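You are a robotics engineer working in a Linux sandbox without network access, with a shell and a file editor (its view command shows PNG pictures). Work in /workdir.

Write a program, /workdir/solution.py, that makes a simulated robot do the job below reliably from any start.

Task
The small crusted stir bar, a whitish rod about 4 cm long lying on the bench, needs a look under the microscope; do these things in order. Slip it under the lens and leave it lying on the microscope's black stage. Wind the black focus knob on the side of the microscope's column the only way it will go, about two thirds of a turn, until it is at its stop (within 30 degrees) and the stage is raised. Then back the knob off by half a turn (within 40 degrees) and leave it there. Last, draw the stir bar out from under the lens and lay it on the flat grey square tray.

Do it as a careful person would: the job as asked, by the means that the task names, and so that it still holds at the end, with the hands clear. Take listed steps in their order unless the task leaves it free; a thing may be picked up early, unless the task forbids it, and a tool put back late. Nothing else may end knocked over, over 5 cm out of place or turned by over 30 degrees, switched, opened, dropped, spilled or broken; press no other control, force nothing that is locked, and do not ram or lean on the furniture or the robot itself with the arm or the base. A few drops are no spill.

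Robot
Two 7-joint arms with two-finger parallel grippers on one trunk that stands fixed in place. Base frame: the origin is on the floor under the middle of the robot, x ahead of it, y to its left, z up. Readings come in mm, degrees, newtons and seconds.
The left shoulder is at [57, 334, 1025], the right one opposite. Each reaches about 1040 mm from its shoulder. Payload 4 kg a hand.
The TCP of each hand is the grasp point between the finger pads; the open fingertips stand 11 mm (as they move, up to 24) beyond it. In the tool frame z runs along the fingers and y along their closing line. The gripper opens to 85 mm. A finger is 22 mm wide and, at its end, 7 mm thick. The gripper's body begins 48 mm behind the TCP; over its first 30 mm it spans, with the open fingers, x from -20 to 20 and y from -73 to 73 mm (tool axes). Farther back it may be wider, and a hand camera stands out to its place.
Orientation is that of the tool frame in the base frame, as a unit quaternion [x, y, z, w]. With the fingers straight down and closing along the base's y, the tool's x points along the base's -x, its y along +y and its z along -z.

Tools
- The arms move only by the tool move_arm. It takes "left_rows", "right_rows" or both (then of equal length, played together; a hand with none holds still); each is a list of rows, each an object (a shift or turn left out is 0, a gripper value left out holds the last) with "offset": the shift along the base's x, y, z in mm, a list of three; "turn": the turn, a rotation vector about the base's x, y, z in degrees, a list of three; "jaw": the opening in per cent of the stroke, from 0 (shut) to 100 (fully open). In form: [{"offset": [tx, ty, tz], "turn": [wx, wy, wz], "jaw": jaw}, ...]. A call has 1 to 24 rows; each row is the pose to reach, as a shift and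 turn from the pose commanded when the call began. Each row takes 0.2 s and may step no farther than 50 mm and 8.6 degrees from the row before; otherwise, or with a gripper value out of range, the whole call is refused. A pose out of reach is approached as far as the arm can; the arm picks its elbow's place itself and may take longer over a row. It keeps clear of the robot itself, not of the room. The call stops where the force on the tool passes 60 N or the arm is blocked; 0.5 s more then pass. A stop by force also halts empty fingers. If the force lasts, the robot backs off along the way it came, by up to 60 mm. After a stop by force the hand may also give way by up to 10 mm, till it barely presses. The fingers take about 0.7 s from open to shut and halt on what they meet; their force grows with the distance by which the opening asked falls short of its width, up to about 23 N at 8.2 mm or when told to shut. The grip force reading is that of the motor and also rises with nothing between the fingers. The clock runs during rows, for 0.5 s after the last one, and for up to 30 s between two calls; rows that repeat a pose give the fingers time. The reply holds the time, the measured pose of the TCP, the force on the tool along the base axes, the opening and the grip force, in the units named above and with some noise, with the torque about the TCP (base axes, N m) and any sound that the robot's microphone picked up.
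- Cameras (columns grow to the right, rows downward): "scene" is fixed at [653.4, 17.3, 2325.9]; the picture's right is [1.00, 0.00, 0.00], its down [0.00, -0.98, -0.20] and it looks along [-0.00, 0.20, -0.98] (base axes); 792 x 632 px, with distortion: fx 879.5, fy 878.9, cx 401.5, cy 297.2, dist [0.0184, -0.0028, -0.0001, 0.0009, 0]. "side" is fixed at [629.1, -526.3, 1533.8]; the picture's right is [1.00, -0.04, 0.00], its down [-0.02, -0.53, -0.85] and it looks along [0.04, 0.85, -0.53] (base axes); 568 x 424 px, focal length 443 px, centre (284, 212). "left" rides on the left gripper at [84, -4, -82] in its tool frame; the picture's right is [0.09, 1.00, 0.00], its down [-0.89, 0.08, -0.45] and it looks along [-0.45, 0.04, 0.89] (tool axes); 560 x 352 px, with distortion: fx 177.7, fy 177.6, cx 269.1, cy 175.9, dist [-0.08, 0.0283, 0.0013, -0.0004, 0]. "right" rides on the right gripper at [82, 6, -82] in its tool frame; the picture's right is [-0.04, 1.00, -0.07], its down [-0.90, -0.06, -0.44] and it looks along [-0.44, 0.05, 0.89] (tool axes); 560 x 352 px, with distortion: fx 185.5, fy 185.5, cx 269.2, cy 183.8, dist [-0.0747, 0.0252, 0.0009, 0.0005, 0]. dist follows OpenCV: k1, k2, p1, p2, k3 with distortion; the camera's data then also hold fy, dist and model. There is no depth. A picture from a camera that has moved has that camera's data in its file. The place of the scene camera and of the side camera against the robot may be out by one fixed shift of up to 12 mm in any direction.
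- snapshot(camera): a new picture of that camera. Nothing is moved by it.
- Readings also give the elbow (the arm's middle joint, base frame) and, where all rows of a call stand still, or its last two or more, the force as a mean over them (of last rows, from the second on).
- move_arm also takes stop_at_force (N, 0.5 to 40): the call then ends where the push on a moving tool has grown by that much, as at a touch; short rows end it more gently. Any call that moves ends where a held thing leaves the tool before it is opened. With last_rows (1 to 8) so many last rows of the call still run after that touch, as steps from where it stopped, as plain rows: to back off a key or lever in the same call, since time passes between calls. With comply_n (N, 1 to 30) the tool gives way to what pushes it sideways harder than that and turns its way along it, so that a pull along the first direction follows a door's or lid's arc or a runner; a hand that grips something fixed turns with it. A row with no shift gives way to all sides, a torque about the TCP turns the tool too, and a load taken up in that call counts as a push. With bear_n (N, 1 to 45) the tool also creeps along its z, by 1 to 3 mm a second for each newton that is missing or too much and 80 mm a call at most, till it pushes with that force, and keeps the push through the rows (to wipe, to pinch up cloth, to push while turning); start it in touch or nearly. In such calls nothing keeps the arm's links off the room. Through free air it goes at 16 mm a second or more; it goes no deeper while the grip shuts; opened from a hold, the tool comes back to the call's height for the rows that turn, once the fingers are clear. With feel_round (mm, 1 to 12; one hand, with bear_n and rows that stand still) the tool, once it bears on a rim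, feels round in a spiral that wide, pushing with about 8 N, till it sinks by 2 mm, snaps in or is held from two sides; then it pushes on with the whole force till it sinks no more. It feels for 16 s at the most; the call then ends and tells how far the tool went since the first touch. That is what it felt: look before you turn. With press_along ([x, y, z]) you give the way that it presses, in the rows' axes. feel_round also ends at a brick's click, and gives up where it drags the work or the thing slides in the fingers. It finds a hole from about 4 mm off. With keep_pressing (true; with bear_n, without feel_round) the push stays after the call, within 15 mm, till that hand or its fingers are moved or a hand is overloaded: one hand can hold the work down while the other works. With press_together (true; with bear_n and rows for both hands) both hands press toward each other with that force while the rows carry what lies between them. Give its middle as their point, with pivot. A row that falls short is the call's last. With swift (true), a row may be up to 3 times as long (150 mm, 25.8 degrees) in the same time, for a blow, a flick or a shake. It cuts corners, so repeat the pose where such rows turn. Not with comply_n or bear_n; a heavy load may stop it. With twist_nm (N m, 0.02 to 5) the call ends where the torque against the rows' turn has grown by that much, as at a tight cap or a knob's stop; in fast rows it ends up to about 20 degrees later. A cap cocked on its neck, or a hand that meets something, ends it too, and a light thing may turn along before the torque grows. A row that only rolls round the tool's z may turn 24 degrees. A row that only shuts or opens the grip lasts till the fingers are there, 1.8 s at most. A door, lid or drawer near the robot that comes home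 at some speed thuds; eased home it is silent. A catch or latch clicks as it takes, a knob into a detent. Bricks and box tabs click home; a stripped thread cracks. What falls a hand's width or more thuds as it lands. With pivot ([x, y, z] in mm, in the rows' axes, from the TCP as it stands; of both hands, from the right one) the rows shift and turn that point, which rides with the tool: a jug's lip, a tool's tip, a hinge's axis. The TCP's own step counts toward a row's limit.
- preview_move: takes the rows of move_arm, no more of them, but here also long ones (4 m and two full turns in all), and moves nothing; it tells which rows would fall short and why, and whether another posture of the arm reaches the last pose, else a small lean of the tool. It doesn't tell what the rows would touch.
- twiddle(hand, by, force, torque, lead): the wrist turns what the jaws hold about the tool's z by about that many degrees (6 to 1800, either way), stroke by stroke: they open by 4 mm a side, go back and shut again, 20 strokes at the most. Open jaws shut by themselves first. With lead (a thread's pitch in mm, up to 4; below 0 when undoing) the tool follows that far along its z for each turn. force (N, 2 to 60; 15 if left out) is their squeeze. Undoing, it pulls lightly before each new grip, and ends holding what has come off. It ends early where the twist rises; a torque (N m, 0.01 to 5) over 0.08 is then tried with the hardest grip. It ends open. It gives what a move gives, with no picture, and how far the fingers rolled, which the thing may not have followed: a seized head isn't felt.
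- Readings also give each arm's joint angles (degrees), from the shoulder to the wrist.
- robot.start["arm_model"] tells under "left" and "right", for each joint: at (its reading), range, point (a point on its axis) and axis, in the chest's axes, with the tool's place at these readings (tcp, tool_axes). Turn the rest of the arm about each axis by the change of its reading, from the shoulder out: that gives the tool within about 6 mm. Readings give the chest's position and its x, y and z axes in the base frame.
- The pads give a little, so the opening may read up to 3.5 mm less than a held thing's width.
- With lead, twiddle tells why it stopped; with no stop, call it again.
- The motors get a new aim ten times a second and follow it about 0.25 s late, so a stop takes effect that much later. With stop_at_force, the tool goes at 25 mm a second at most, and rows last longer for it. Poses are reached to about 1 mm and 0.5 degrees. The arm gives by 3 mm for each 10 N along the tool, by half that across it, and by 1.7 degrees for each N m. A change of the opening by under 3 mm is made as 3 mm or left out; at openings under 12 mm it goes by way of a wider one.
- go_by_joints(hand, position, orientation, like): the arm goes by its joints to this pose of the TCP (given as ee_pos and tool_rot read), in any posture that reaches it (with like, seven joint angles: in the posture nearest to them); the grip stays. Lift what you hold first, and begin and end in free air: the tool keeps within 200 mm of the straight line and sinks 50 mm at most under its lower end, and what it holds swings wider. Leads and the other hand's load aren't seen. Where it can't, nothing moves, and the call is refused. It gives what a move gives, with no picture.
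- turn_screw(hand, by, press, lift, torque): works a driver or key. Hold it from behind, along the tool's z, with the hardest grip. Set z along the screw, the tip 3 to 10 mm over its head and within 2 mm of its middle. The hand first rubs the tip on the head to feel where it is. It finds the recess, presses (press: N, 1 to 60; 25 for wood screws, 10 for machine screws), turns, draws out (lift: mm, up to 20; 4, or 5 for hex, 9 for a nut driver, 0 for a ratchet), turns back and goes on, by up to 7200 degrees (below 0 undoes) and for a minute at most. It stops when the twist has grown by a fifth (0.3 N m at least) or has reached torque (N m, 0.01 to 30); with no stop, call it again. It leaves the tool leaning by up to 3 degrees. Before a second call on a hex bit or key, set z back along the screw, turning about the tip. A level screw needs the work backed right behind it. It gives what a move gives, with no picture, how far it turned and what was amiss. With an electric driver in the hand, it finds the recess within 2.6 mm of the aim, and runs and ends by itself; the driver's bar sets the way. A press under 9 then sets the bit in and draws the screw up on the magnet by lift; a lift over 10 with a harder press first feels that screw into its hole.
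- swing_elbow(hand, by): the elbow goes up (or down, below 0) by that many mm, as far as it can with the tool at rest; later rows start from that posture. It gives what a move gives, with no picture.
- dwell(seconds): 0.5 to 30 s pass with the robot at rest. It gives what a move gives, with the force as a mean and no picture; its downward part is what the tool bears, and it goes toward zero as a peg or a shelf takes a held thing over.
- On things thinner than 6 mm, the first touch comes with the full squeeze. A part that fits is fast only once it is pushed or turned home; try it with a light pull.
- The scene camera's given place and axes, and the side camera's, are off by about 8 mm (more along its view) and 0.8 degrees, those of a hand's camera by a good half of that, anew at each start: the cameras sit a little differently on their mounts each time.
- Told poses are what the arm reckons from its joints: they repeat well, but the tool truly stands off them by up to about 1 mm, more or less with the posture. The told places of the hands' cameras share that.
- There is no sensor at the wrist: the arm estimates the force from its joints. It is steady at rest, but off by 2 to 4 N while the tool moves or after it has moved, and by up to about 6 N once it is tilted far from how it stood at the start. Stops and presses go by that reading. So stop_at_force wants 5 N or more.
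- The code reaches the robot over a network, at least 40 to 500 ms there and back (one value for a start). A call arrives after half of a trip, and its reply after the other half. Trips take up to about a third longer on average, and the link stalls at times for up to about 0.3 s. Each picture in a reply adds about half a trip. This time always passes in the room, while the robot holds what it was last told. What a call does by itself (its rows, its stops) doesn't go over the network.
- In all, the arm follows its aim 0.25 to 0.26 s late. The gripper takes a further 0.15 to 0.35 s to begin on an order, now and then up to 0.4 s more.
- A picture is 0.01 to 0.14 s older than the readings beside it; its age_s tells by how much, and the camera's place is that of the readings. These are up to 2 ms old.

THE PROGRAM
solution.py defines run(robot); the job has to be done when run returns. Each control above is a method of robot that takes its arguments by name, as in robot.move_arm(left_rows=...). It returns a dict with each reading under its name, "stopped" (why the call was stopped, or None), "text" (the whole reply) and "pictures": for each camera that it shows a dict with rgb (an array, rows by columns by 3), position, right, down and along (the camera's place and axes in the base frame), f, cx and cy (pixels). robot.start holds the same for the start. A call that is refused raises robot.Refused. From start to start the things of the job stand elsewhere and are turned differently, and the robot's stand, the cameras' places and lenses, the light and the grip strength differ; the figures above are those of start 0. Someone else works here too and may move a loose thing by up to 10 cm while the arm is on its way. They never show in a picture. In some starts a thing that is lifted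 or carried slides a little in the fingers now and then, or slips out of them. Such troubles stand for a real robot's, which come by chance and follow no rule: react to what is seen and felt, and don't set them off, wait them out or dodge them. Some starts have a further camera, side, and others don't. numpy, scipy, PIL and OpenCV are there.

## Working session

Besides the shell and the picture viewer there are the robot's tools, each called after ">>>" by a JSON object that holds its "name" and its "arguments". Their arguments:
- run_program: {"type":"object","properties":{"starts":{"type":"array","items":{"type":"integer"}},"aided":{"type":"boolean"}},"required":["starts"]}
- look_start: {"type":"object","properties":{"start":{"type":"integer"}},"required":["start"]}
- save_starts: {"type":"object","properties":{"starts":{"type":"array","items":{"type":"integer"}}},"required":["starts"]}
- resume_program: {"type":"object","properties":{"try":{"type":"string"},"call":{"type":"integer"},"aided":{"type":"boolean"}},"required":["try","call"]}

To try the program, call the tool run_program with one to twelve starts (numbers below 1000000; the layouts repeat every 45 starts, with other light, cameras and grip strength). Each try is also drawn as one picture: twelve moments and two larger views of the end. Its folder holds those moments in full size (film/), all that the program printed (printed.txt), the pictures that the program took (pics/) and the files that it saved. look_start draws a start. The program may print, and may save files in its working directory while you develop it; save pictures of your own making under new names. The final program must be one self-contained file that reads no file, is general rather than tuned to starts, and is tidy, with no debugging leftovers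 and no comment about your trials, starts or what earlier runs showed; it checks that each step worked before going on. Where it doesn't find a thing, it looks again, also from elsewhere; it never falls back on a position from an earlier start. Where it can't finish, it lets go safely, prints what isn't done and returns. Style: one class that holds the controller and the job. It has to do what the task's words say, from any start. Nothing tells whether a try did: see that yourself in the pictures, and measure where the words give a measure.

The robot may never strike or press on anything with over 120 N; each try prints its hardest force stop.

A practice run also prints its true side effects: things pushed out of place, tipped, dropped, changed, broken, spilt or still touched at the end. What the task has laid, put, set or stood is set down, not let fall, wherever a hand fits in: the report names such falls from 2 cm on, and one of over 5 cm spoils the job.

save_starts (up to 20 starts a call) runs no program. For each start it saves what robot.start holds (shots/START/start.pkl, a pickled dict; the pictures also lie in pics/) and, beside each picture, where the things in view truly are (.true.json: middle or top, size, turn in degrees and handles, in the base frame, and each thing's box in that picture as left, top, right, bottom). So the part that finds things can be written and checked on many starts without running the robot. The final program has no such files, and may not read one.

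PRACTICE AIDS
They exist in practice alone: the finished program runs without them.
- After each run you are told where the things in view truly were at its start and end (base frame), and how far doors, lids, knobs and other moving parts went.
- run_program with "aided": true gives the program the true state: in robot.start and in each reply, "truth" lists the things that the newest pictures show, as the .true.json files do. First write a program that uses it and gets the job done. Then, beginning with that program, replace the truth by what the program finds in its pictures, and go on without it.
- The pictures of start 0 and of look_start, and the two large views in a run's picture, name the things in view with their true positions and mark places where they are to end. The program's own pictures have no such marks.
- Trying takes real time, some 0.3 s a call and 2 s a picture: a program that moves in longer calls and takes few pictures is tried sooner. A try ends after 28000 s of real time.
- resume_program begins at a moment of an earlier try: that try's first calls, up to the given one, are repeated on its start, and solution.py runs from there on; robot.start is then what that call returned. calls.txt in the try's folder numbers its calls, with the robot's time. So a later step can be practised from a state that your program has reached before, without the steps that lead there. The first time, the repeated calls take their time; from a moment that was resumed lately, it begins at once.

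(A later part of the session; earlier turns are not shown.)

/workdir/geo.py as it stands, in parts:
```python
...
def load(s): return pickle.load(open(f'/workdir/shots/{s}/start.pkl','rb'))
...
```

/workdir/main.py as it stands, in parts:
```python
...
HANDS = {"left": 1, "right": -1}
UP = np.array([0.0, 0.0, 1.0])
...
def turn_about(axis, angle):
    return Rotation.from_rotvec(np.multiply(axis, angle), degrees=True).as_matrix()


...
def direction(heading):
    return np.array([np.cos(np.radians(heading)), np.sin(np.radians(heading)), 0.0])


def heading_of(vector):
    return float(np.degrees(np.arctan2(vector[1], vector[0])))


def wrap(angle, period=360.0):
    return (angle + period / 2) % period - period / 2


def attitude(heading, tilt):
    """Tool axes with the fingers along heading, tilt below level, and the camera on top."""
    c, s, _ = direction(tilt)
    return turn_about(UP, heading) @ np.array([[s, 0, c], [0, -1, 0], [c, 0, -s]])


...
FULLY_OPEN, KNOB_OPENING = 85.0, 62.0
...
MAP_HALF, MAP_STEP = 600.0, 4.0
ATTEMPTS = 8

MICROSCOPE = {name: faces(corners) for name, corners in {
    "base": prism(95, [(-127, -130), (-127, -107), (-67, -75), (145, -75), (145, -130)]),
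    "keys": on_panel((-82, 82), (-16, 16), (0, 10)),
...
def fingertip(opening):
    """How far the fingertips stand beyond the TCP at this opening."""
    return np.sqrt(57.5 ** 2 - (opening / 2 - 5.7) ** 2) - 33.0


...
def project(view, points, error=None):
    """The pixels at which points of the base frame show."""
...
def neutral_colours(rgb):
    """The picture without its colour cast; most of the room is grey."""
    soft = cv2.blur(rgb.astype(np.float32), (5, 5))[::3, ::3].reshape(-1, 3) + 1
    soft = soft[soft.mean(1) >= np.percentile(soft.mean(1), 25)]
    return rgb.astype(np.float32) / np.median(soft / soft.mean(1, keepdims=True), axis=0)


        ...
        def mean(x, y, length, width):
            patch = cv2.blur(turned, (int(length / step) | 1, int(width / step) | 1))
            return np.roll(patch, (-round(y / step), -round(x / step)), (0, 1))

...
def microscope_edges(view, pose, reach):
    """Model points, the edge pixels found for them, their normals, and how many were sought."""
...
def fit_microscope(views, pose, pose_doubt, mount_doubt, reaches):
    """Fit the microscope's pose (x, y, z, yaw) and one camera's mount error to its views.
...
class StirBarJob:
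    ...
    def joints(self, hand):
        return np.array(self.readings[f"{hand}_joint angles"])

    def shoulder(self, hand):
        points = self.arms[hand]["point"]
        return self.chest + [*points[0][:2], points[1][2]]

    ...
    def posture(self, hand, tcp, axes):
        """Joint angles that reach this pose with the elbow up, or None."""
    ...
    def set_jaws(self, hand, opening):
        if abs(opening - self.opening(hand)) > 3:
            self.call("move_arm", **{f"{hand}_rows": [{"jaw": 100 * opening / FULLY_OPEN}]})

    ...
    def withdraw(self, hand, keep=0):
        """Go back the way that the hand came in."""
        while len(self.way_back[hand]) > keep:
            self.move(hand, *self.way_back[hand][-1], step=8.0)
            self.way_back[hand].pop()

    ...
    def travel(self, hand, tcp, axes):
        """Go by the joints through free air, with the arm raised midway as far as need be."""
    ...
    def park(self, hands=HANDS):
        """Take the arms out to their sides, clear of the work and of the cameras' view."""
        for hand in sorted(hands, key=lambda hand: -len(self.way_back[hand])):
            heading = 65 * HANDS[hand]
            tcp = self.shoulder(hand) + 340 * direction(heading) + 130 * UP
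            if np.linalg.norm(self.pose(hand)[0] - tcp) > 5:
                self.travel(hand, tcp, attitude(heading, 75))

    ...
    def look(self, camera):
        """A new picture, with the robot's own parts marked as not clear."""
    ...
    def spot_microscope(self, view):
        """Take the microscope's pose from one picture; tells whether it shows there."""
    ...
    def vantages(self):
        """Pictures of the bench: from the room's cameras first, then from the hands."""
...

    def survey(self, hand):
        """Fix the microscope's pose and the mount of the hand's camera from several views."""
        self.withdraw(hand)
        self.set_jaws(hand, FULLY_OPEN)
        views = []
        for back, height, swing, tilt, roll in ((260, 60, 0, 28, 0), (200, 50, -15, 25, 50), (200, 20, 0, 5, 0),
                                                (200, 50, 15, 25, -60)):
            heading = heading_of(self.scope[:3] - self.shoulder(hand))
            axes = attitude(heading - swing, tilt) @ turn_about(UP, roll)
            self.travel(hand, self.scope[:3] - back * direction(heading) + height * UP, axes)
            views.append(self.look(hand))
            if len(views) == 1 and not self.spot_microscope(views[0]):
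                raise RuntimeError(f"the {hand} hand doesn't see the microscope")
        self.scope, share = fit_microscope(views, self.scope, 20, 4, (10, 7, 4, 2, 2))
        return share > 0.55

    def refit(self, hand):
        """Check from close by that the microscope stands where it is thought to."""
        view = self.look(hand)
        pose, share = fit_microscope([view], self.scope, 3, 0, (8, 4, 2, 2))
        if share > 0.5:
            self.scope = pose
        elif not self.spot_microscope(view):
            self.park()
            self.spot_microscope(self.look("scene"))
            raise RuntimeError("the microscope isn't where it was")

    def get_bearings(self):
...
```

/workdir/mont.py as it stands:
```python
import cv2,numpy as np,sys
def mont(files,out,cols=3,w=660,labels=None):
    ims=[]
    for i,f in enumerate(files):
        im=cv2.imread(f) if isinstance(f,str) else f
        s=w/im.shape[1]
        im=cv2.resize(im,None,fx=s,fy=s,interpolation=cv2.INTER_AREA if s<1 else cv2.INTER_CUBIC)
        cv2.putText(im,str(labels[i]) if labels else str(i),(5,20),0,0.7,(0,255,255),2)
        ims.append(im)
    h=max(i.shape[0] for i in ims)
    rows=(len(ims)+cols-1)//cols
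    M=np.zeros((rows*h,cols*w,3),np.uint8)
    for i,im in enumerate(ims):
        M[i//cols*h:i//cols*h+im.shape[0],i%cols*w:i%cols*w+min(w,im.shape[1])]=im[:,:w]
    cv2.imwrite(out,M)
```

>>> {"name": "run_program", "arguments": {"starts": [0,4,6,16], "aided": true}}

```text
start 0: the program ran to its end; ended at 90 s after 40 calls; force stops 0; side effects: none; picture: runs/006_start0/film.png
truly, at the start (base frame, mm): crusted stir bar middle [805.0, 340.0, 854.0], turned -162.0 degrees; microscope stage top [913.0, 178.0, 979.0], turned -105.0 degrees; microscope focus knob middle [999.0, 100.0, 999.0], turned to -0.0 degrees (shut 0.0, open 240.0); slide tray top [600.0, 165.0, 853.0], turned -12.0 degrees; purple lens cloth middle [618.0, -81.0, 853.0], its own corners [[576.0, -158.0, 855.0], [689.0, -122.0, 853.0], [659.0, -7.0, 854.0], [546.0, -43.0, 852.0]], 100% lying open; electroporation cuvette middle [646.0, -208.0, 874.0], turned -107.0 degrees
truly, at the end (base frame, mm): crusted stir bar middle [805.0, 340.0, 854.0], turned -162.0 degrees; microscope stage top [913.0, 178.0, 979.0], turned -105.0 degrees; microscope focus knob middle [999.0, 100.0, 999.0], turned to -0.0 degrees (shut 0.0, open 240.0); slide tray top [600.0, 165.0, 853.0], turned -12.0 degrees
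truly, parts that move: microscope focus knob turns from 0 (shut) to 240 (open) degrees: -0 at the start, -0 to -0 on the way, -0 at the end; colony counter power switch turns from -10 (shut) to 10 (open) degrees: -10 at the start, -10 to -10 on the way, -10 at the end; colony counter magnifier turns from 0 (shut) to 100 (open) degrees: 0 at the start, 0 to 0 on the way, 0 at the end; colony counter zero key slides from 0 (shut) to 2 (open) mm: -0 at the start, -0 to -0 on the way, -0 at the end; colony counter pressure pad slides from 0 (shut) to 2 (open) mm: -0 at the start, -0 to -0 on the way, -0 at the end; first microscope bench cabinet top drawer slides from 0 (shut) to 430 (open) mm: 0 at the start, 0 to 0 on the way, 0 at the end; microscope power switch turns from -10 (shut) to 10 (open) degrees: -10 at the start, -10 to -10 on the way, -10 at the end; microscope capture key slides from 0 (shut) to 2 (open) mm: -0 at the start, -0 to -0 on the way, -0 at the end
PERIMENT/get_bearings
  fit_microscope 1 [ 913.1  179.   978.  -105.4] share 1.00 mount [23.  -1.7 -1.1  0.8 -1.   0.2] (0.1s)
  look 6 side EXPERIMENT/get_bearings
  fit_microscope 1 [ 913.1  179.   978.  -105.4] share 0.86 mount [-0.2  4.4  7.9  0.  -0.5  0.1] (0.1s)
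  look 7 scene EXPERIMENT/get_bearings/take_overview
  find_trays [(1.0, [597.0, 164.0, 852.0], 80), (0.71, [1167.0, 836.0, 852.0], 5), (0.69, [1089.0, 179.0, 852.0], 10)] (0.2s)
   54.1 r EXPERIMENT/survey/travel [ 613.2 -496.7 1093.3] F [ 0.2 -1.5 -2.7] T [-0.12, -0.34, 0.1] w 85.2 q [-15  12   2  97   0  33   0] ez 1436  dq 0 
   57.3 r EXPERIMENT/survey/travel [ 689.7   46.2 1038.1] F [ 0.1 -0.6 -0.1] T [0.11, -0.1, 0.01] w 85.2 q [ 31  31   0  98   2 -12  -2] ez 1384  dq 2 
  look 8 right EXPERIMENT/survey
  fit_microscope 1 [ 911.7  180.6  973.3 -105. ] share 0.87 mount [0. 0. 0. 0. 0. 0.] (0.1s)
  fit_microscope 1 [ 911.7  180.6  973.3 -105. ] share 0.87 mount [0. 0. 0. 0. 0. 0.] (0.1s)
  fit_microscope 1 [ 911.7  180.6  973.3 -105. ] share 0.87 mount [0. 0. 0. 0. 0. 0.] (0.1s)
   62.1 r EXPERIMENT/survey/travel [ 727.3   65.  1046.2] F [ 0.6 -1.3 -1.1] T [0.21, -0.29, 0.05] w 85.2 q [ 26  36  -1  92  32 -17 -51] ez 1365  dq 2 
   65.3 r EXPERIMENT/survey/travel [ 740.6   77.7 1022.7] F [-0.4 -1.4 -0.7] T [-0.08, -0.4, -0.14] w 85.2 q [  20   41   -4   86   66  -21 -102] ez 1342  dq 4 
  look 9 right EXPERIMENT/survey
   69.7 r EXPERIMENT/survey/travel [ 718.3  123.9 1010.3] F [-0.1 -1.4 -2.3] T [0.15, -0.46, -0.12] w 85.2 q [ 27  46   0  92  34 -38 -53] ez 1317  dq 2 
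   73.1 r EXPERIMENT/survey/travel [740.2  77.6 993. ] F [-2.3 -1.6 -1.9] T [0.09, -0.28, -0.09] w 85.2 q [ 30  51   0  99   0 -55   0] ez 1291  dq 1 
  look 10 right EXPERIMENT/survey
   77.7 r EXPERIMENT/survey/travel [ 770.2   39.9 1012.5] F [-1.4 -2.  -3.2] T [0.17, -0.82, 0.21] w 85.2 q [ 36  46   2  92 -32 -38  55] ez 1317  dq 2 
   81.3 r EXPERIMENT/survey/travel [ 740.3   77.5 1023.6] F [-0.1 -1.7 -0.8] T [0.09, -0.25, -0.04] w 85.2 q [ 41  41   3  86 -63 -22 110] ez 1343  dq 4 
  look 11 right EXPERIMENT/survey
  fit_microscope 4 [ 913.4  177.7  978.8 -105.6] share 0.87 mount [ 2.5 -2.1 -3.2  0.2 -0.   0.5] (0.3s)
   86.6 r EXPERIMENT/park/travel [ 704.9 -406.9 1132.7] F [-0.5 -0.6 -1.1] T [0.1, -0.37, -0.06] w 85.2 q [-13  17   1  91 -31  28  54] ez 1427  dq 1 
   90.2 r EXPERIMENT/park/travel [ 204.  -638.7 1154.4] F [-0.3 -0.8 -0.4] T [0.15, -0.02, 0.03] w 85.2 q [-60  -8   5  95   1  77   0] ez 1441  dq 5

start 4: the program ran to its end; ended at 94 s after 42 calls; force stops 0; side effects: none; picture: runs/006_start4/film.png
truly, at the start (base frame, mm): crusted stir bar middle [743.0, 384.0, 850.0], turned 178.0 degrees; microscope stage top [947.0, 123.0, 976.0], turned -109.0 degrees; microscope focus knob middle [1027.0, 40.0, 996.0], turned to -0.0 degrees (shut 0.0, open 240.0); slide tray top [645.0, 126.0, 850.0], turned 19.0 degrees; purple lens cloth middle [635.0, -116.0, 849.0], its own corners [[588.0, -190.0, 852.0], [703.0, -162.0, 849.0], [681.0, -46.0, 851.0], [566.0, -74.0, 849.0]], 100% lying open; electroporation cuvette middle [625.0, -289.0, 871.0], turned -31.0 degrees
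truly, at the end (base frame, mm): crusted stir bar middle [743.0, 384.0, 850.0], turned 178.0 degrees; microscope stage top [947.0, 123.0, 976.0], turned -109.0 degrees; microscope focus knob middle [1027.0, 40.0, 996.0], turned to -0.0 degrees (shut 0.0, open 240.0); slide tray top [645.0, 126.0, 850.0], turned 19.0 degrees
truly, parts that move: microscope focus knob turns from 0 (shut) to 240 (open) degrees: -0 at the start, -0 to -0 on the way, -0 at the end; electroporator voltage dial turns from 0 (shut) to 240 (open) degrees: 0 at the start, 0 to 0 on the way, 0 at the end; colony counter power switch turns from -10 (shut) to 10 (open) degrees: -10 at the start, -10 to -10 on the way, -10 at the end; colony counter zero key slides from 0 (shut) to 2 (open) mm: -0 at the start, -0 to -0 on the way, -0 at the end; colony counter magnifier turns from 0 (shut) to 100 (open) degrees: 0 at the start, 0 to 0 on the way, 0 at the end; colony counter pressure pad slides from 0 (shut) to 2 (open) mm: -0 at the start, -0 to -0 on the way, -0 at the end; microscope power switch turns from -10 (shut) to 10 (open) degrees: -10 at the start, -10 to -10 on the way, -10 at the end; microscope capture key slides from 0 (shut) to 2 (open) mm: -0 at the start, -0 to -0 on the way, -0 at the end
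ings/take_overview
  find_trays [(1.0, [645.0, 125.0, 849.0], 20), (0.78, [1110.0, 131.0, 849.0], 80), (0.76, [1254.0, 746.0, 849.0], 0)] (0.2s)
   55.5 r EXPERIMENT/survey/travel [ 609.8 -514.5 1091.3] F [ 0.6 -0.7 -0.6] T [-0.11, 0.12, 0.05] w 85.1 q [-16  12   2  97   1  33  -1] ez 1436  dq 1 
   58.5 r EXPERIMENT/survey/travel [ 714.7    4.8 1034.1] F [-0.4 -1.5 -2.1] T [0.11, -0.26, 0.18] w 85.1 q [ 28  32   1  98   2 -12  -3] ez 1382  dq 3 
  look 8 right EXPERIMENT/survey
  fit_microscope 1 [ 948.7  123.9  979.7 -109.1] share 0.87 mount [0. 0. 0. 0. 0. 0.] (0.1s)
  fit_microscope 1 [ 948.7  123.9  979.7 -109.1] share 0.87 mount [0. 0. 0. 0. 0. 0.] (0.1s)
  fit_microscope 1 [ 948.7  123.9  979.7 -109.1] share 0.87 mount [0. 0. 0. 0. 0. 0.] (0.1s)
   63.4 r EXPERIMENT/survey/travel [ 754.5   23.8 1049. ] F [ 0.6 -2.  -1.1] T [-0.1, -0.06, 0.3] w 85.1 q [ 22  36  -2  91  34 -17 -52] ez 1363  dq 3 
   66.9 r EXPERIMENT/survey/travel [ 770.4   32.4 1029.4] F [ 0.3  0.1 -0.8] T [-0.15, -0.06, 0.03] w 85.1 q [  17   41   -3   84   68  -21 -104] ez 1342  dq 3 
  look 9 right EXPERIMENT/survey
   71.7 r EXPERIMENT/survey/travel [ 751.1   81.5 1017. ] F [-0.9 -2.5 -0.9] T [0.03, -0.15, 0.07] w 85.1 q [ 21  46  -4  91  34 -36 -51] ez 1319  dq 2 
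   75.1 r EXPERIMENT/survey/travel [770.9  33.  999.4] F [ 0.1 -2.4 -1.1] T [-0.28, -0.09, 0.21] w 85.1 q [ 26  50   0  98   1 -53   0] ez 1293  dq 1 
  look 10 right EXPERIMENT/survey
   79.0 r EXPERIMENT/survey/travel [ 688.7  128.7 1092.7] F [ 0.  -2.  -1.2] T [-0.06, -0.24, 0.0] w 85.1 q [ 28  35  -2  93  37 -27 -19] ez 1369  dq 2 
   81.6 r EXPERIMENT/survey/travel [ 694.5   88.3 1063.7] F [-0.3 -1.  -1.9] T [0.07, -0.26, 0.06] w 85.1 q [ 32  32  -1  89  70  -3 -38] ez 1381  dq 5 
   84.4 r EXPERIMENT/survey/travel [ 770.4   32.9 1029.2] F [-0.3 -2.8 -1.7] T [-0.11, -0.11, 0.25] w 85.1 q [ 34  41  -2  84 112  23 -62] ez 1342  dq 2 
  look 11 right EXPERIMENT/survey
  fit_microscope 4 [ 945.9  124.3  976.2 -109.2] share 0.90 mount [ 1.1  2.3  1.  -0.3 -0.4  0.2] (0.4s)
   88.8 r EXPERIMENT/park/travel [ 725.4 -504.  1142.1] F [ 1.4 -1.7  0.6] T [-0.14, 0.46, 0.07] w 85.1 q [  2  25   1  88  74  40 -41] ez 1407  dq 2 
   91.4 r EXPERIMENT/park/travel [ 395.6 -722.5 1147.4] F [ 1.  -0.6  0.2] T [-0.01, 0.25, -0.15] w 85.1 q [-28   8   4  92  36  58 -20] ez 1440  dq 5 
   94.0 r EXPERIMENT/park/travel [ 203.5 -638.2 1154.5] F [ 0.6 -0.1  0.8] T [0.05, 0.18, -0.04] w 85.1 q [-63  -8   2  96   0  77   0] ez 1442  dq 2

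start 6: the program crashed; ended at 19 s after 6 calls; force stops 0; side effects: none; picture: runs/006_start6/film.png
truly, at the start (base frame, mm): crusted stir bar middle [624.0, -223.0, 847.0], turned 126.0 degrees; microscope stage top [710.0, -624.0, 973.0], turned -158.0 degrees; microscope focus knob middle [701.0, -739.0, 993.0], turned to -0.0 degrees (shut 0.0, open 240.0); slide tray top [448.0, -453.0, 847.0], turned -32.0 degrees; slide tray middle [448.0, -453.0, 846.0], turned -32.0 degrees; purple lens cloth middle [324.0, -550.0, 846.0], its own corners [[238.0, -564.0, 848.0], [335.0, -631.0, 846.0], [407.0, -537.0, 847.0], [310.0, -470.0, 846.0]], 100% lying open; microscope power switch middle [603.0, -553.0, 879.0], turned to -10.0 degrees (shut -10.0, open 10.0); microscope stage carriage middle [715.0, -637.0, 962.0], slid to -0.0 (shut 0.0, open 4.0); microscope middle [714.0, -633.0, 1073.0], turned -158.0 degrees; microscope capture key middle [733.0, -501.0, 878.0], slid to -0.0 (shut 0.0, open 2.0); electroporation cuvette middle [235.0, -700.0, 867.0], turned -144.0 degrees; agar plate middle [682.0, -165.0, 850.0], turned -172.0 degrees
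truly, at the end (base frame, mm): crusted stir bar middle [624.0, -223.0, 847.0], turned 126.0 degrees; microscope stage top [710.0, -624.0, 973.0], turned -158.0 degrees; microscope focus knob middle [701.0, -739.0, 993.0], turned to -0.0 degrees (shut 0.0, open 240.0); slide tray top [448.0, -453.0, 847.0], turned -32.0 degrees; electroporation cuvette middle [235.0, -700.0, 867.0], turned -144.0 degrees; purple lens cloth middle [324.0, -550.0, 846.0], its own corners [[238.0, -564.0, 848.0], [335.0, -631.0, 846.0], [407.0, -537.0, 847.0], [310.0, -470.0, 846.0]], 100% lying open; electroporator voltage dial middle [165.0, -866.0, 902.0], turned to 0.0 degrees (shut 0.0, open 240.0); electroporator pulse key middle [115.0, -922.0, 888.0], slid to -0.0 (shut 0.0, open 2.0); electroporator lid middle [227.0, -1015.0, 947.0], turned to -0.0 degrees (shut 0.0, open 92.0); slide tray middle [448.0, -453.0, 846.0], turned -32.0 degrees; electroporator power switch middle [72.0, -963.0, 889.0], turned to -10.0 degrees (shut -10.0, open 10.0); electroporator middle [188.0, -974.0, 880.0], turned -136.0 degrees
truly, parts that move: microscope focus knob turns from 0 (shut) to 240 (open) degrees: -0 at the start, -0 to -0 on the way, -0 at the end; microscope power switch turns from -10 (shut) to 10 (open) degrees: -10 at the start, -10 to -10 on the way, -10 at the end; microscope stage carriage slides from 0 (shut) to 4 (open) mm: -0 at the start, -0 to -0 on the way, -0 at the end; microscope capture key slides from 0 (shut) to 2 (open) mm: -0 at the start, -0 to -0 on the way, -0 at the end; electroporator voltage dial turns from 0 (shut) to 240 (open) degrees: 0 at the start, 0 to 0 on the way, 0 at the end; electroporator pulse key slides from 0 (shut) to 2 (open) mm: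 -0 at the start, -0 to -0 on the way, -0 at the end; electroporator lid turns from 0 (shut) to 92 (open) degrees: -0 at the start, -0 to -0 on the way, -0 at the end; electroporator power switch turns from -10 (shut) to 10 (open) degrees: -10 at the start, -10 to -10 on the way, -10 at the end
    3.0 l EXPERIMENT/get_bearings/park/travel [ 485.5  249.9 1150.7] F [ 0.3 -1.   0.7] T [0.2, 0.11, 0.15] w 85.0 q [11 13  1 73  0 90 88] ez 1435  dq 1 
    6.1 l EXPERIMENT/get_bearings/park/travel [ 404.7  506.9 1158.5] F [-0.4 -0.2 -1.2] T [0.08, -0.13, 0.23] w 85.0 q [-17   2  11  84  -1  83  45] ez 1445  dq 10 
    9.2 l EXPERIMENT/get_bearings/park/travel [ 203.3  638.5 1154.8] F [-0.5 -0.7 -1.2] T [0.3, 0.09, 0.1] w 85.0 q [-62  -8   3  95   0  77   0] ez 1441  dq 4 
   13.8 r EXPERIMENT/get_bearings/park/travel [ 329.5 -579.3 1143.2] F [ 1.6 -0.9  0.8] T [0.29, 0.34, 0.09] w 85.0 q [-19   2  27  88  -3  84 -77] ez 1444  dq 10 
   18.5 r EXPERIMENT/get_bearings/park/travel [ 203.3 -637.8 1154.9] F [0.9 0.3 0.4] T [0.26, 0.1, 0.24] w 85.0 q [-62  -7   3  95   0  77   0] ez 1442  dq 3 
  look 0 scene EXPERIMENT/get_bearings/vantages
  fit_microscope 1 [ 729.3 -637.5  992.2 -158.5] share 0.84 mount [0. 0. 0. 0. 0. 0.] (0.1s)
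  fit_microscope 1 [ 729.3 -637.5  992.2 -158.5] share 0.84 mount [0. 0. 0. 0. 0. 0.] (0.1s)
Trying again: a pose is out of the right arm's reach.
Trying again: a pose is out of the right arm's reach.
Trying again: a pose is out of the right arm's reach.
Trying again: a pose is out of the right arm's reach.
Trying again: a pose is out of the right arm's reach.
Trying again: a pose is out of the right arm's reach.
Trying again: a pose is out of the right arm's reach.
Trying again: a pose is out of the right arm's reach.
Traceback (most recent call last):
  File "solution.py", line 1186, in run
    EXPERIMENT(job) if 'EXPERIMENT' in globals() else job.run()
    ~~~~~~~~~~^^^^^
  File "solution.py", line 1193, in EXPERIMENT
    job.get_bearings()
    ~~~~~~~~~~~~~~~~^^
  File "solution.py", line 750, in get_bearings
    self.attempt(lambda: self.survey(self.hand))
    ~~~~~~~~~~~~^^^^^^^^^^^^^^^^^^^^^^^^^^^^^^^^
  File "solution.py", line 526, in attempt
    raise RuntimeError("too many setbacks")
RuntimeError: too many setbacks

start 16: the program ran to its end; ended at 89 s after 39 calls; force stops 0; side effects: none; picture: runs/006_start16/film.png
truly, at the start (base frame, mm): crusted stir bar middle [697.0, 324.0, 849.0], turned 100.0 degrees; microscope stage top [869.0, 90.0, 975.0], turned -113.0 degrees; microscope focus knob middle [944.0, 1.0, 995.0], turned to -0.0 degrees (shut 0.0, open 240.0); slide tray top [598.0, 63.0, 849.0], turned 1.0 degrees; purple lens cloth middle [543.0, -130.0, 848.0], its own corners [[491.0, -200.0, 851.0], [608.0, -179.0, 848.0], [593.0, -62.0, 850.0], [476.0, -83.0, 848.0]], 100% lying open; electroporation cuvette middle [614.0, -283.0, 870.0], turned -100.0 degrees; slide tray middle [598.0, 63.0, 848.0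], turned 1.0 degrees; electroporator voltage dial middle [653.0, -465.0, 904.0], turned to 0.0 degrees (shut 0.0, open 240.0)
truly, at the end (base frame, mm): crusted stir bar middle [697.0, 324.0, 849.0], turned 100.0 degrees; microscope stage top [869.0, 90.0, 975.0], turned -113.0 degrees; microscope focus knob middle [944.0, 1.0, 995.0], turned to -0.0 degrees (shut 0.0, open 240.0); slide tray top [598.0, 63.0, 849.0], turned 1.0 degrees
truly, parts that move: microscope focus knob turns from 0 (shut) to 240 (open) degrees: -0 at the start, -0 to -0 on the way, -0 at the end; electroporator voltage dial turns from 0 (shut) to 240 (open) degrees: 0 at the start, 0 to 0 on the way, 0 at the end; electroporator pulse key slides from 0 (shut) to 2 (open) mm: -0 at the start, -0 to -0 on the way, -0 at the end; electroporator power switch turns from -10 (shut) to 10 (open) degrees: -10 at the start, -10 to -10 on the way, -10 at the end; electroporator lid turns from 0 (shut) to 92 (open) degrees: -0 at the start, -0 to -0 on the way, -0 at the end; colony counter power switch turns from -10 (shut) to 10 (open) degrees: -10 at the start, -10 to -10 on the way, -10 at the end; colony counter magnifier turns from 0 (shut) to 100 (open) degrees: 0 at the start, 0 to 0 on the way, 0 at the end; colony counter zero key slides from 0 (shut) to 2 (open) mm: -0 at the start, -0 to -0 on the way, -0 at the end
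6  0.5  6.   0.1 -0.6  0.4] (0.3s)
   48.1 l EXPERIMENT/get_bearings/park/travel [ 642.6  528.9 1073.8] F [ 3.3 -0.1 -0.4] T [0.02, 0.25, 0.18] w 85.0 q [-19  14  -2 109  34   4 -62] ez 1432  dq 3 
   50.9 l EXPERIMENT/get_bearings/park/travel [ 402.   703.4 1110.4] F [ 1.2 -1.7 -0.7] T [0.19, 0.08, 0.2] w 85.0 q [-37   4   5 102  15  40 -29] ez 1444  dq 5 
   53.5 l EXPERIMENT/get_bearings/park/travel [ 203.7  638.3 1154.4] F [ 0.6 -1.2  0.3] T [0.11, 0.04, 0.08] w 85.0 q [-62  -8   2  95   0  77   0] ez 1442  dq 3 
  look 5 scene EXPERIMENT/get_bearings
  fit_microscope 1 [ 868.7   89.9  973.5 -112.9] share 0.92 mount [-1.8 16.5  5.1  1.3  0.5  0.4] (0.1s)
  look 6 side EXPERIMENT/get_bearings
  fit_microscope 1 [ 868.7   89.9  973.5 -112.9] share 0.87 mount [11.7 -0.9 -1.2 -0.5 -0.3  0.7] (0.1s)
  look 7 scene EXPERIMENT/get_bearings/take_overview
  find_trays [(1.0, [593.0, 61.0, 848.0], 0)] (0.2s)
   57.8 r EXPERIMENT/survey/travel [ 573.5 -500.  1078.1] F [ 0.2 -0.8 -0.1] T [0.2, -0.03, -0.06] w 85.0 q [-17   8   2 105   1  29  -1] ez 1441  dq 1 
   61.0 r EXPERIMENT/survey/travel [ 638.3  -30.  1032.8] F [-0.4  0.  -1.3] T [0.2, -0.32, -0.05] w 85.0 q [ 27  23   0 114  -1 -20   1] ez 1411  dq 1 
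  look 8 right EXPERIMENT/survey
  fit_microscope 1 [ 865.3   89.2  972.3 -113.2] share 0.90 mount [0. 0. 0. 0. 0. 0.] (0.1s)
  fit_microscope 1 [ 865.3   89.2  972.3 -113.2] share 0.90 mount [0. 0. 0. 0. 0. 0.] (0.1s)
  fit_microscope 1 [ 865.3   89.2  972.3 -113.2] share 0.90 mount [0. 0. 0. 0. 0. 0.] (0.1s)
   67.5 r EXPERIMENT/survey/travel [ 687.7   -2.9 1022.3] F [ 0.3  0.4 -1.6] T [0.31, -0.21, -0.16] w 85.0 q [ 16  33  -3 104  50 -28 -84] ez 1380  dq 3 
  look 9 right EXPERIMENT/survey
   73.8 r EXPERIMENT/survey/travel [687.6  -3.2 992.7] F [ 0.   1.2 -1.9] T [0.16, -0.3, -0.27] w 85.0 q [ 27  46   0 116   0 -67   0] ez 1318  dq 0 
  look 10 right EXPERIMENT/survey
   80.6 r EXPERIMENT/survey/travel [ 687.9   -3.2 1022.8] F [ 0.5  0.2 -1.3] T [0.01, -0.3, -0.17] w 85.0 q [ 39  32   3 104 -50 -28  94] ez 1380  dq 3 
  look 11 right EXPERIMENT/survey
  fit_microscope 4 [ 869.4   89.3  973.1 -113.3] share 0.89 mount [ 1.2 -2.   2.7  0.3  0.1  0. ] (0.3s)
   85.6 r EXPERIMENT/park/travel [ 653.6 -426.2 1103.5] F [ 1.5  0.7 -2. ] T [-0.08, 0.04, -0.32] w 85.0 q [-13  12   1 100 -26  25  48] ez 1436  dq 1 
   89.0 r EXPERIMENT/park/travel [ 202.8 -638.1 1154.9] F [ 1.5 -1.3 -1.2] T [0.33, 0.25, -0.25] w 85.0 q [-63  -8   2  96   0  77   0] ez 1441  dq 2
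```

```bash
cd /workdir && wc -l main.py && cat > lg.py <<'EOF'
import pickle,cv2,numpy as np,main
from main import *
from mont import mont
np.set_printoptions(precision=2,suppress=True,linewidth=200)
def log(run):
    D=pickle.load(open(f'/workdir/runs/{run}/log.pkl','rb'))
    for e in D['log']:
        v=e['view'];v['rgb']=cv2.imdecode(v['rgb'],1);v['clear']=cv2.imdecode(e['clear'],0).astype(np.float32)
        v['colour']=neutral_colours(v['rgb']);v['grey']=v['colour'].mean(2)
    return D['log']
def maps(run): return pickle.load(open(f'/workdir/runs/{run}/log.pkl','rb'))['maps']
def pic(v,k=1,gamma=.7,mask=True):
    im=(255*(v['rgb'][...,::-1]/255.)**gamma).astype(np.uint8);im=cv2.resize(im,None,fx=k,fy=k,interpolation=cv2.INTER_CUBIC)
    if mask:
        c,_=cv2.findContours(cv2.resize(v['clear'],None,fx=k,fy=k).astype(np.uint8),cv2.RETR_LIST,cv2.CHAIN_APPROX_NONE);cv2.drawContours(im,c,-1,(255,128,0),1)
    return im
def dots(im,px,k,col=(0,0,255),r=1):
    for p in px: cv2.circle(im,tuple(((p+.5)*k-.5).round().astype(int).tolist()),r,col,-1)
def sheet(run,idx,cols=3,w=660,flip=True):
    L=log(run);ims=[]
    for i in idx:
        im=pic(L[i]['view'],2)
        ims.append(im[::-1,::-1].copy() if False else im)
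    mont(ims,'my/v.png',cols,w,[f"{i} {L[i]['tag'][-30:]}" for i in idx])
EOF
python3 -c "
from lg import *
ims=[]
for run in ('006_start0','006_start16'):
  L=log(run)
  for idx in ((1,2,3,4),(8,9,10,11)):
    V=[L[i]['view'] for i in idx];m=np.zeros(6)
    for v in V: v['mount']=m;op=v['opening'];v['opening']=0
    p,q=fit_microscope(V,L[idx[1]]['scope'],20,4,(10,7,4,2,2))
    for v in V[:2]:
        v['opening']=op;im=pic(v,3);b=microscope_edges(v,p,2);dots(im,b[1],3,(0,255,0))
        tcp,ax=v['tool'];y=op/2;z=fingertip(op)
        P=np.array([(x,s*y,z) for s in(-1,1) for x in np.linspace(-11,11,8)]+[(x,s*y,z-b) for s in(-1,1) for x in(-11,11) for b in np.linspace(0,38,8)])
        dots(im,project(v,P@ax.T+tcp),3,r=2);ims.append(im)
mont(ims[::2][:2]+ims[1::2][2:],'my/v.png',2,1000)
"
```

```text
1127 main.py
```

View /workdir/my/v.png

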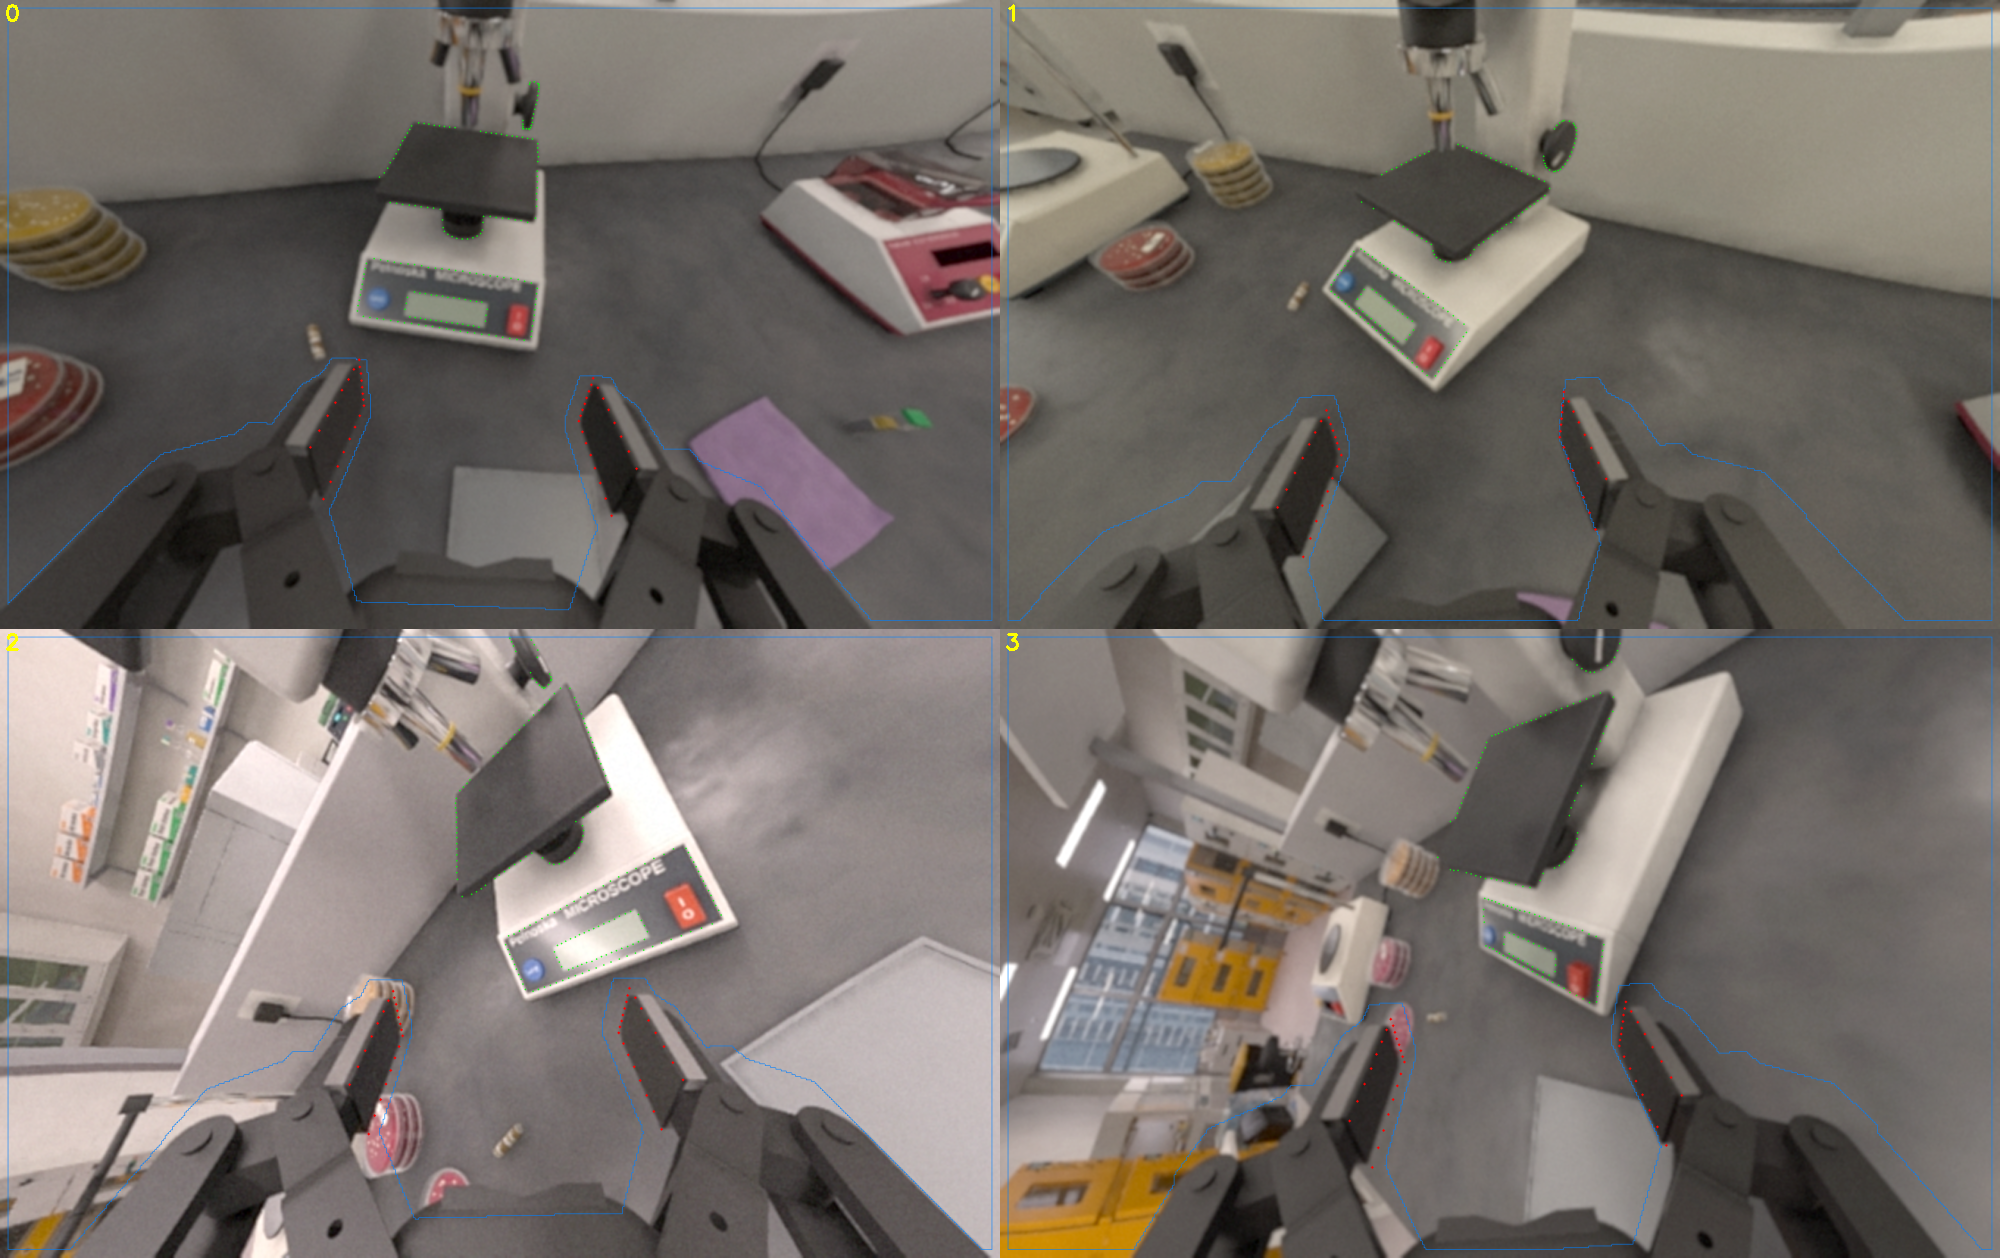

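```bash
cd /workdir && python3 - <<'EOF'
s=open('main.py').read()
a=s.index('    def survey(self');b=s.index('    def refit(self')
new='''    def survey_poses(self, hand):
        """Poses that show the microscope to a hand from several angles, on the side that suits its arm."""
        def poses(heading):
            return [(self.scope[:3] - back * direction(heading + swing) + height * UP,
                     attitude(heading + swing, tilt) @ turn_about(UP, roll * HANDS[hand]))
                    for back, height, swing, tilt, roll in SURVEY]

        def strain(heading):
            postures = [self.posture(hand, *pose) for pose in poses(heading)]
            return max(np.inf if joints is None else abs(joints[3] - 90) for joints in postures)

        front = self.scope[3] + 90
        return poses(min(front + np.linspace(0, wrap(heading_of(self.scope[:3] - self.shoulder(hand)) - front), 7), key=strain))

    def survey(self, hand):
        """Fix the microscope's pose and the mount of the hand's camera; tells whether they fit."""
        self.withdraw(hand)
        self.set_jaws(hand, FULLY_OPEN)
        self.travel(hand, *self.survey_poses(hand)[0])
        views = [self.look(hand)]
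        if not self.spot_microscope(views[0]):
            self.find_microscope()
            return False
        for pose in self.survey_poses(hand)[1:]:
            self.travel(hand, *pose)
            views.append(self.look(hand))
        self.scope, share = fit_microscope(views, self.scope, 20, 4, (10, 7, 4, 2, 2))
        return share > 0.55

'''
s=s[:a]+new+s[b:]
s=s.replace('''        self.park()
        if not any(map(self.spot_microscope, self.vantages())):
            raise RuntimeError("the microscope is nowhere to be seen")
        before''','''        self.find_microscope()
        before''')
s=s.replace('''    def survey_poses(self''','''    def find_microscope(self):
        self.park()
        if not any(map(self.spot_microscope, self.vantages())):
            raise RuntimeError("the microscope is nowhere to be seen")

    def survey_poses(self''')
s=s.replace('''            self.park()
            self.spot_microscope(self.look("scene"))
''','''            self.find_microscope()
''')
s=s.replace('''ATTEMPTS = 8
''','''ATTEMPTS = 8
# Views of the microscope: distance before the lens, height over the stage, swing, tilt and roll.
SURVEY = [(260, 60, 0, 28, 0), (200, 50, 0, 20, -55), (180, 10, 0, 0, 0), (200, 50, 0, 20, 65)]
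''')
open('main.py','w').write(s)
EOF
cat > x1.py <<'EOF'

def finger_edges(view, reach): return np.empty((0, 3)), np.empty((0, 2)), np.empty((0, 2))
def EXPERIMENT(job):
    job.get_bearings()
    for h in (['left','right'] if job.hand=='left' else ['right']):
        job.survey(h)
        heading=heading_of(job.survey_poses(h)[0][1][:,2])
        for back,height,swing,tilt,roll in [(190,40,0,25,110),(210,60,0,60,0),(150,20,25,20,0),(150,20,-25,20,0),(110,20,0,20,0),(190,40,0,25,-110)]:
            try:
                job.travel(h,job.scope[:3]-back*direction(heading+swing)+height*UP,attitude(heading+swing,tilt)@turn_about(UP,roll*HANDS[h])); job.look(h)
            except RuntimeError as e: print(e)
        job.park()
    print('.\n'*1300)
EOF
cat main.py hooks.py x1.py > solution.py
```

```text
(no output)
```

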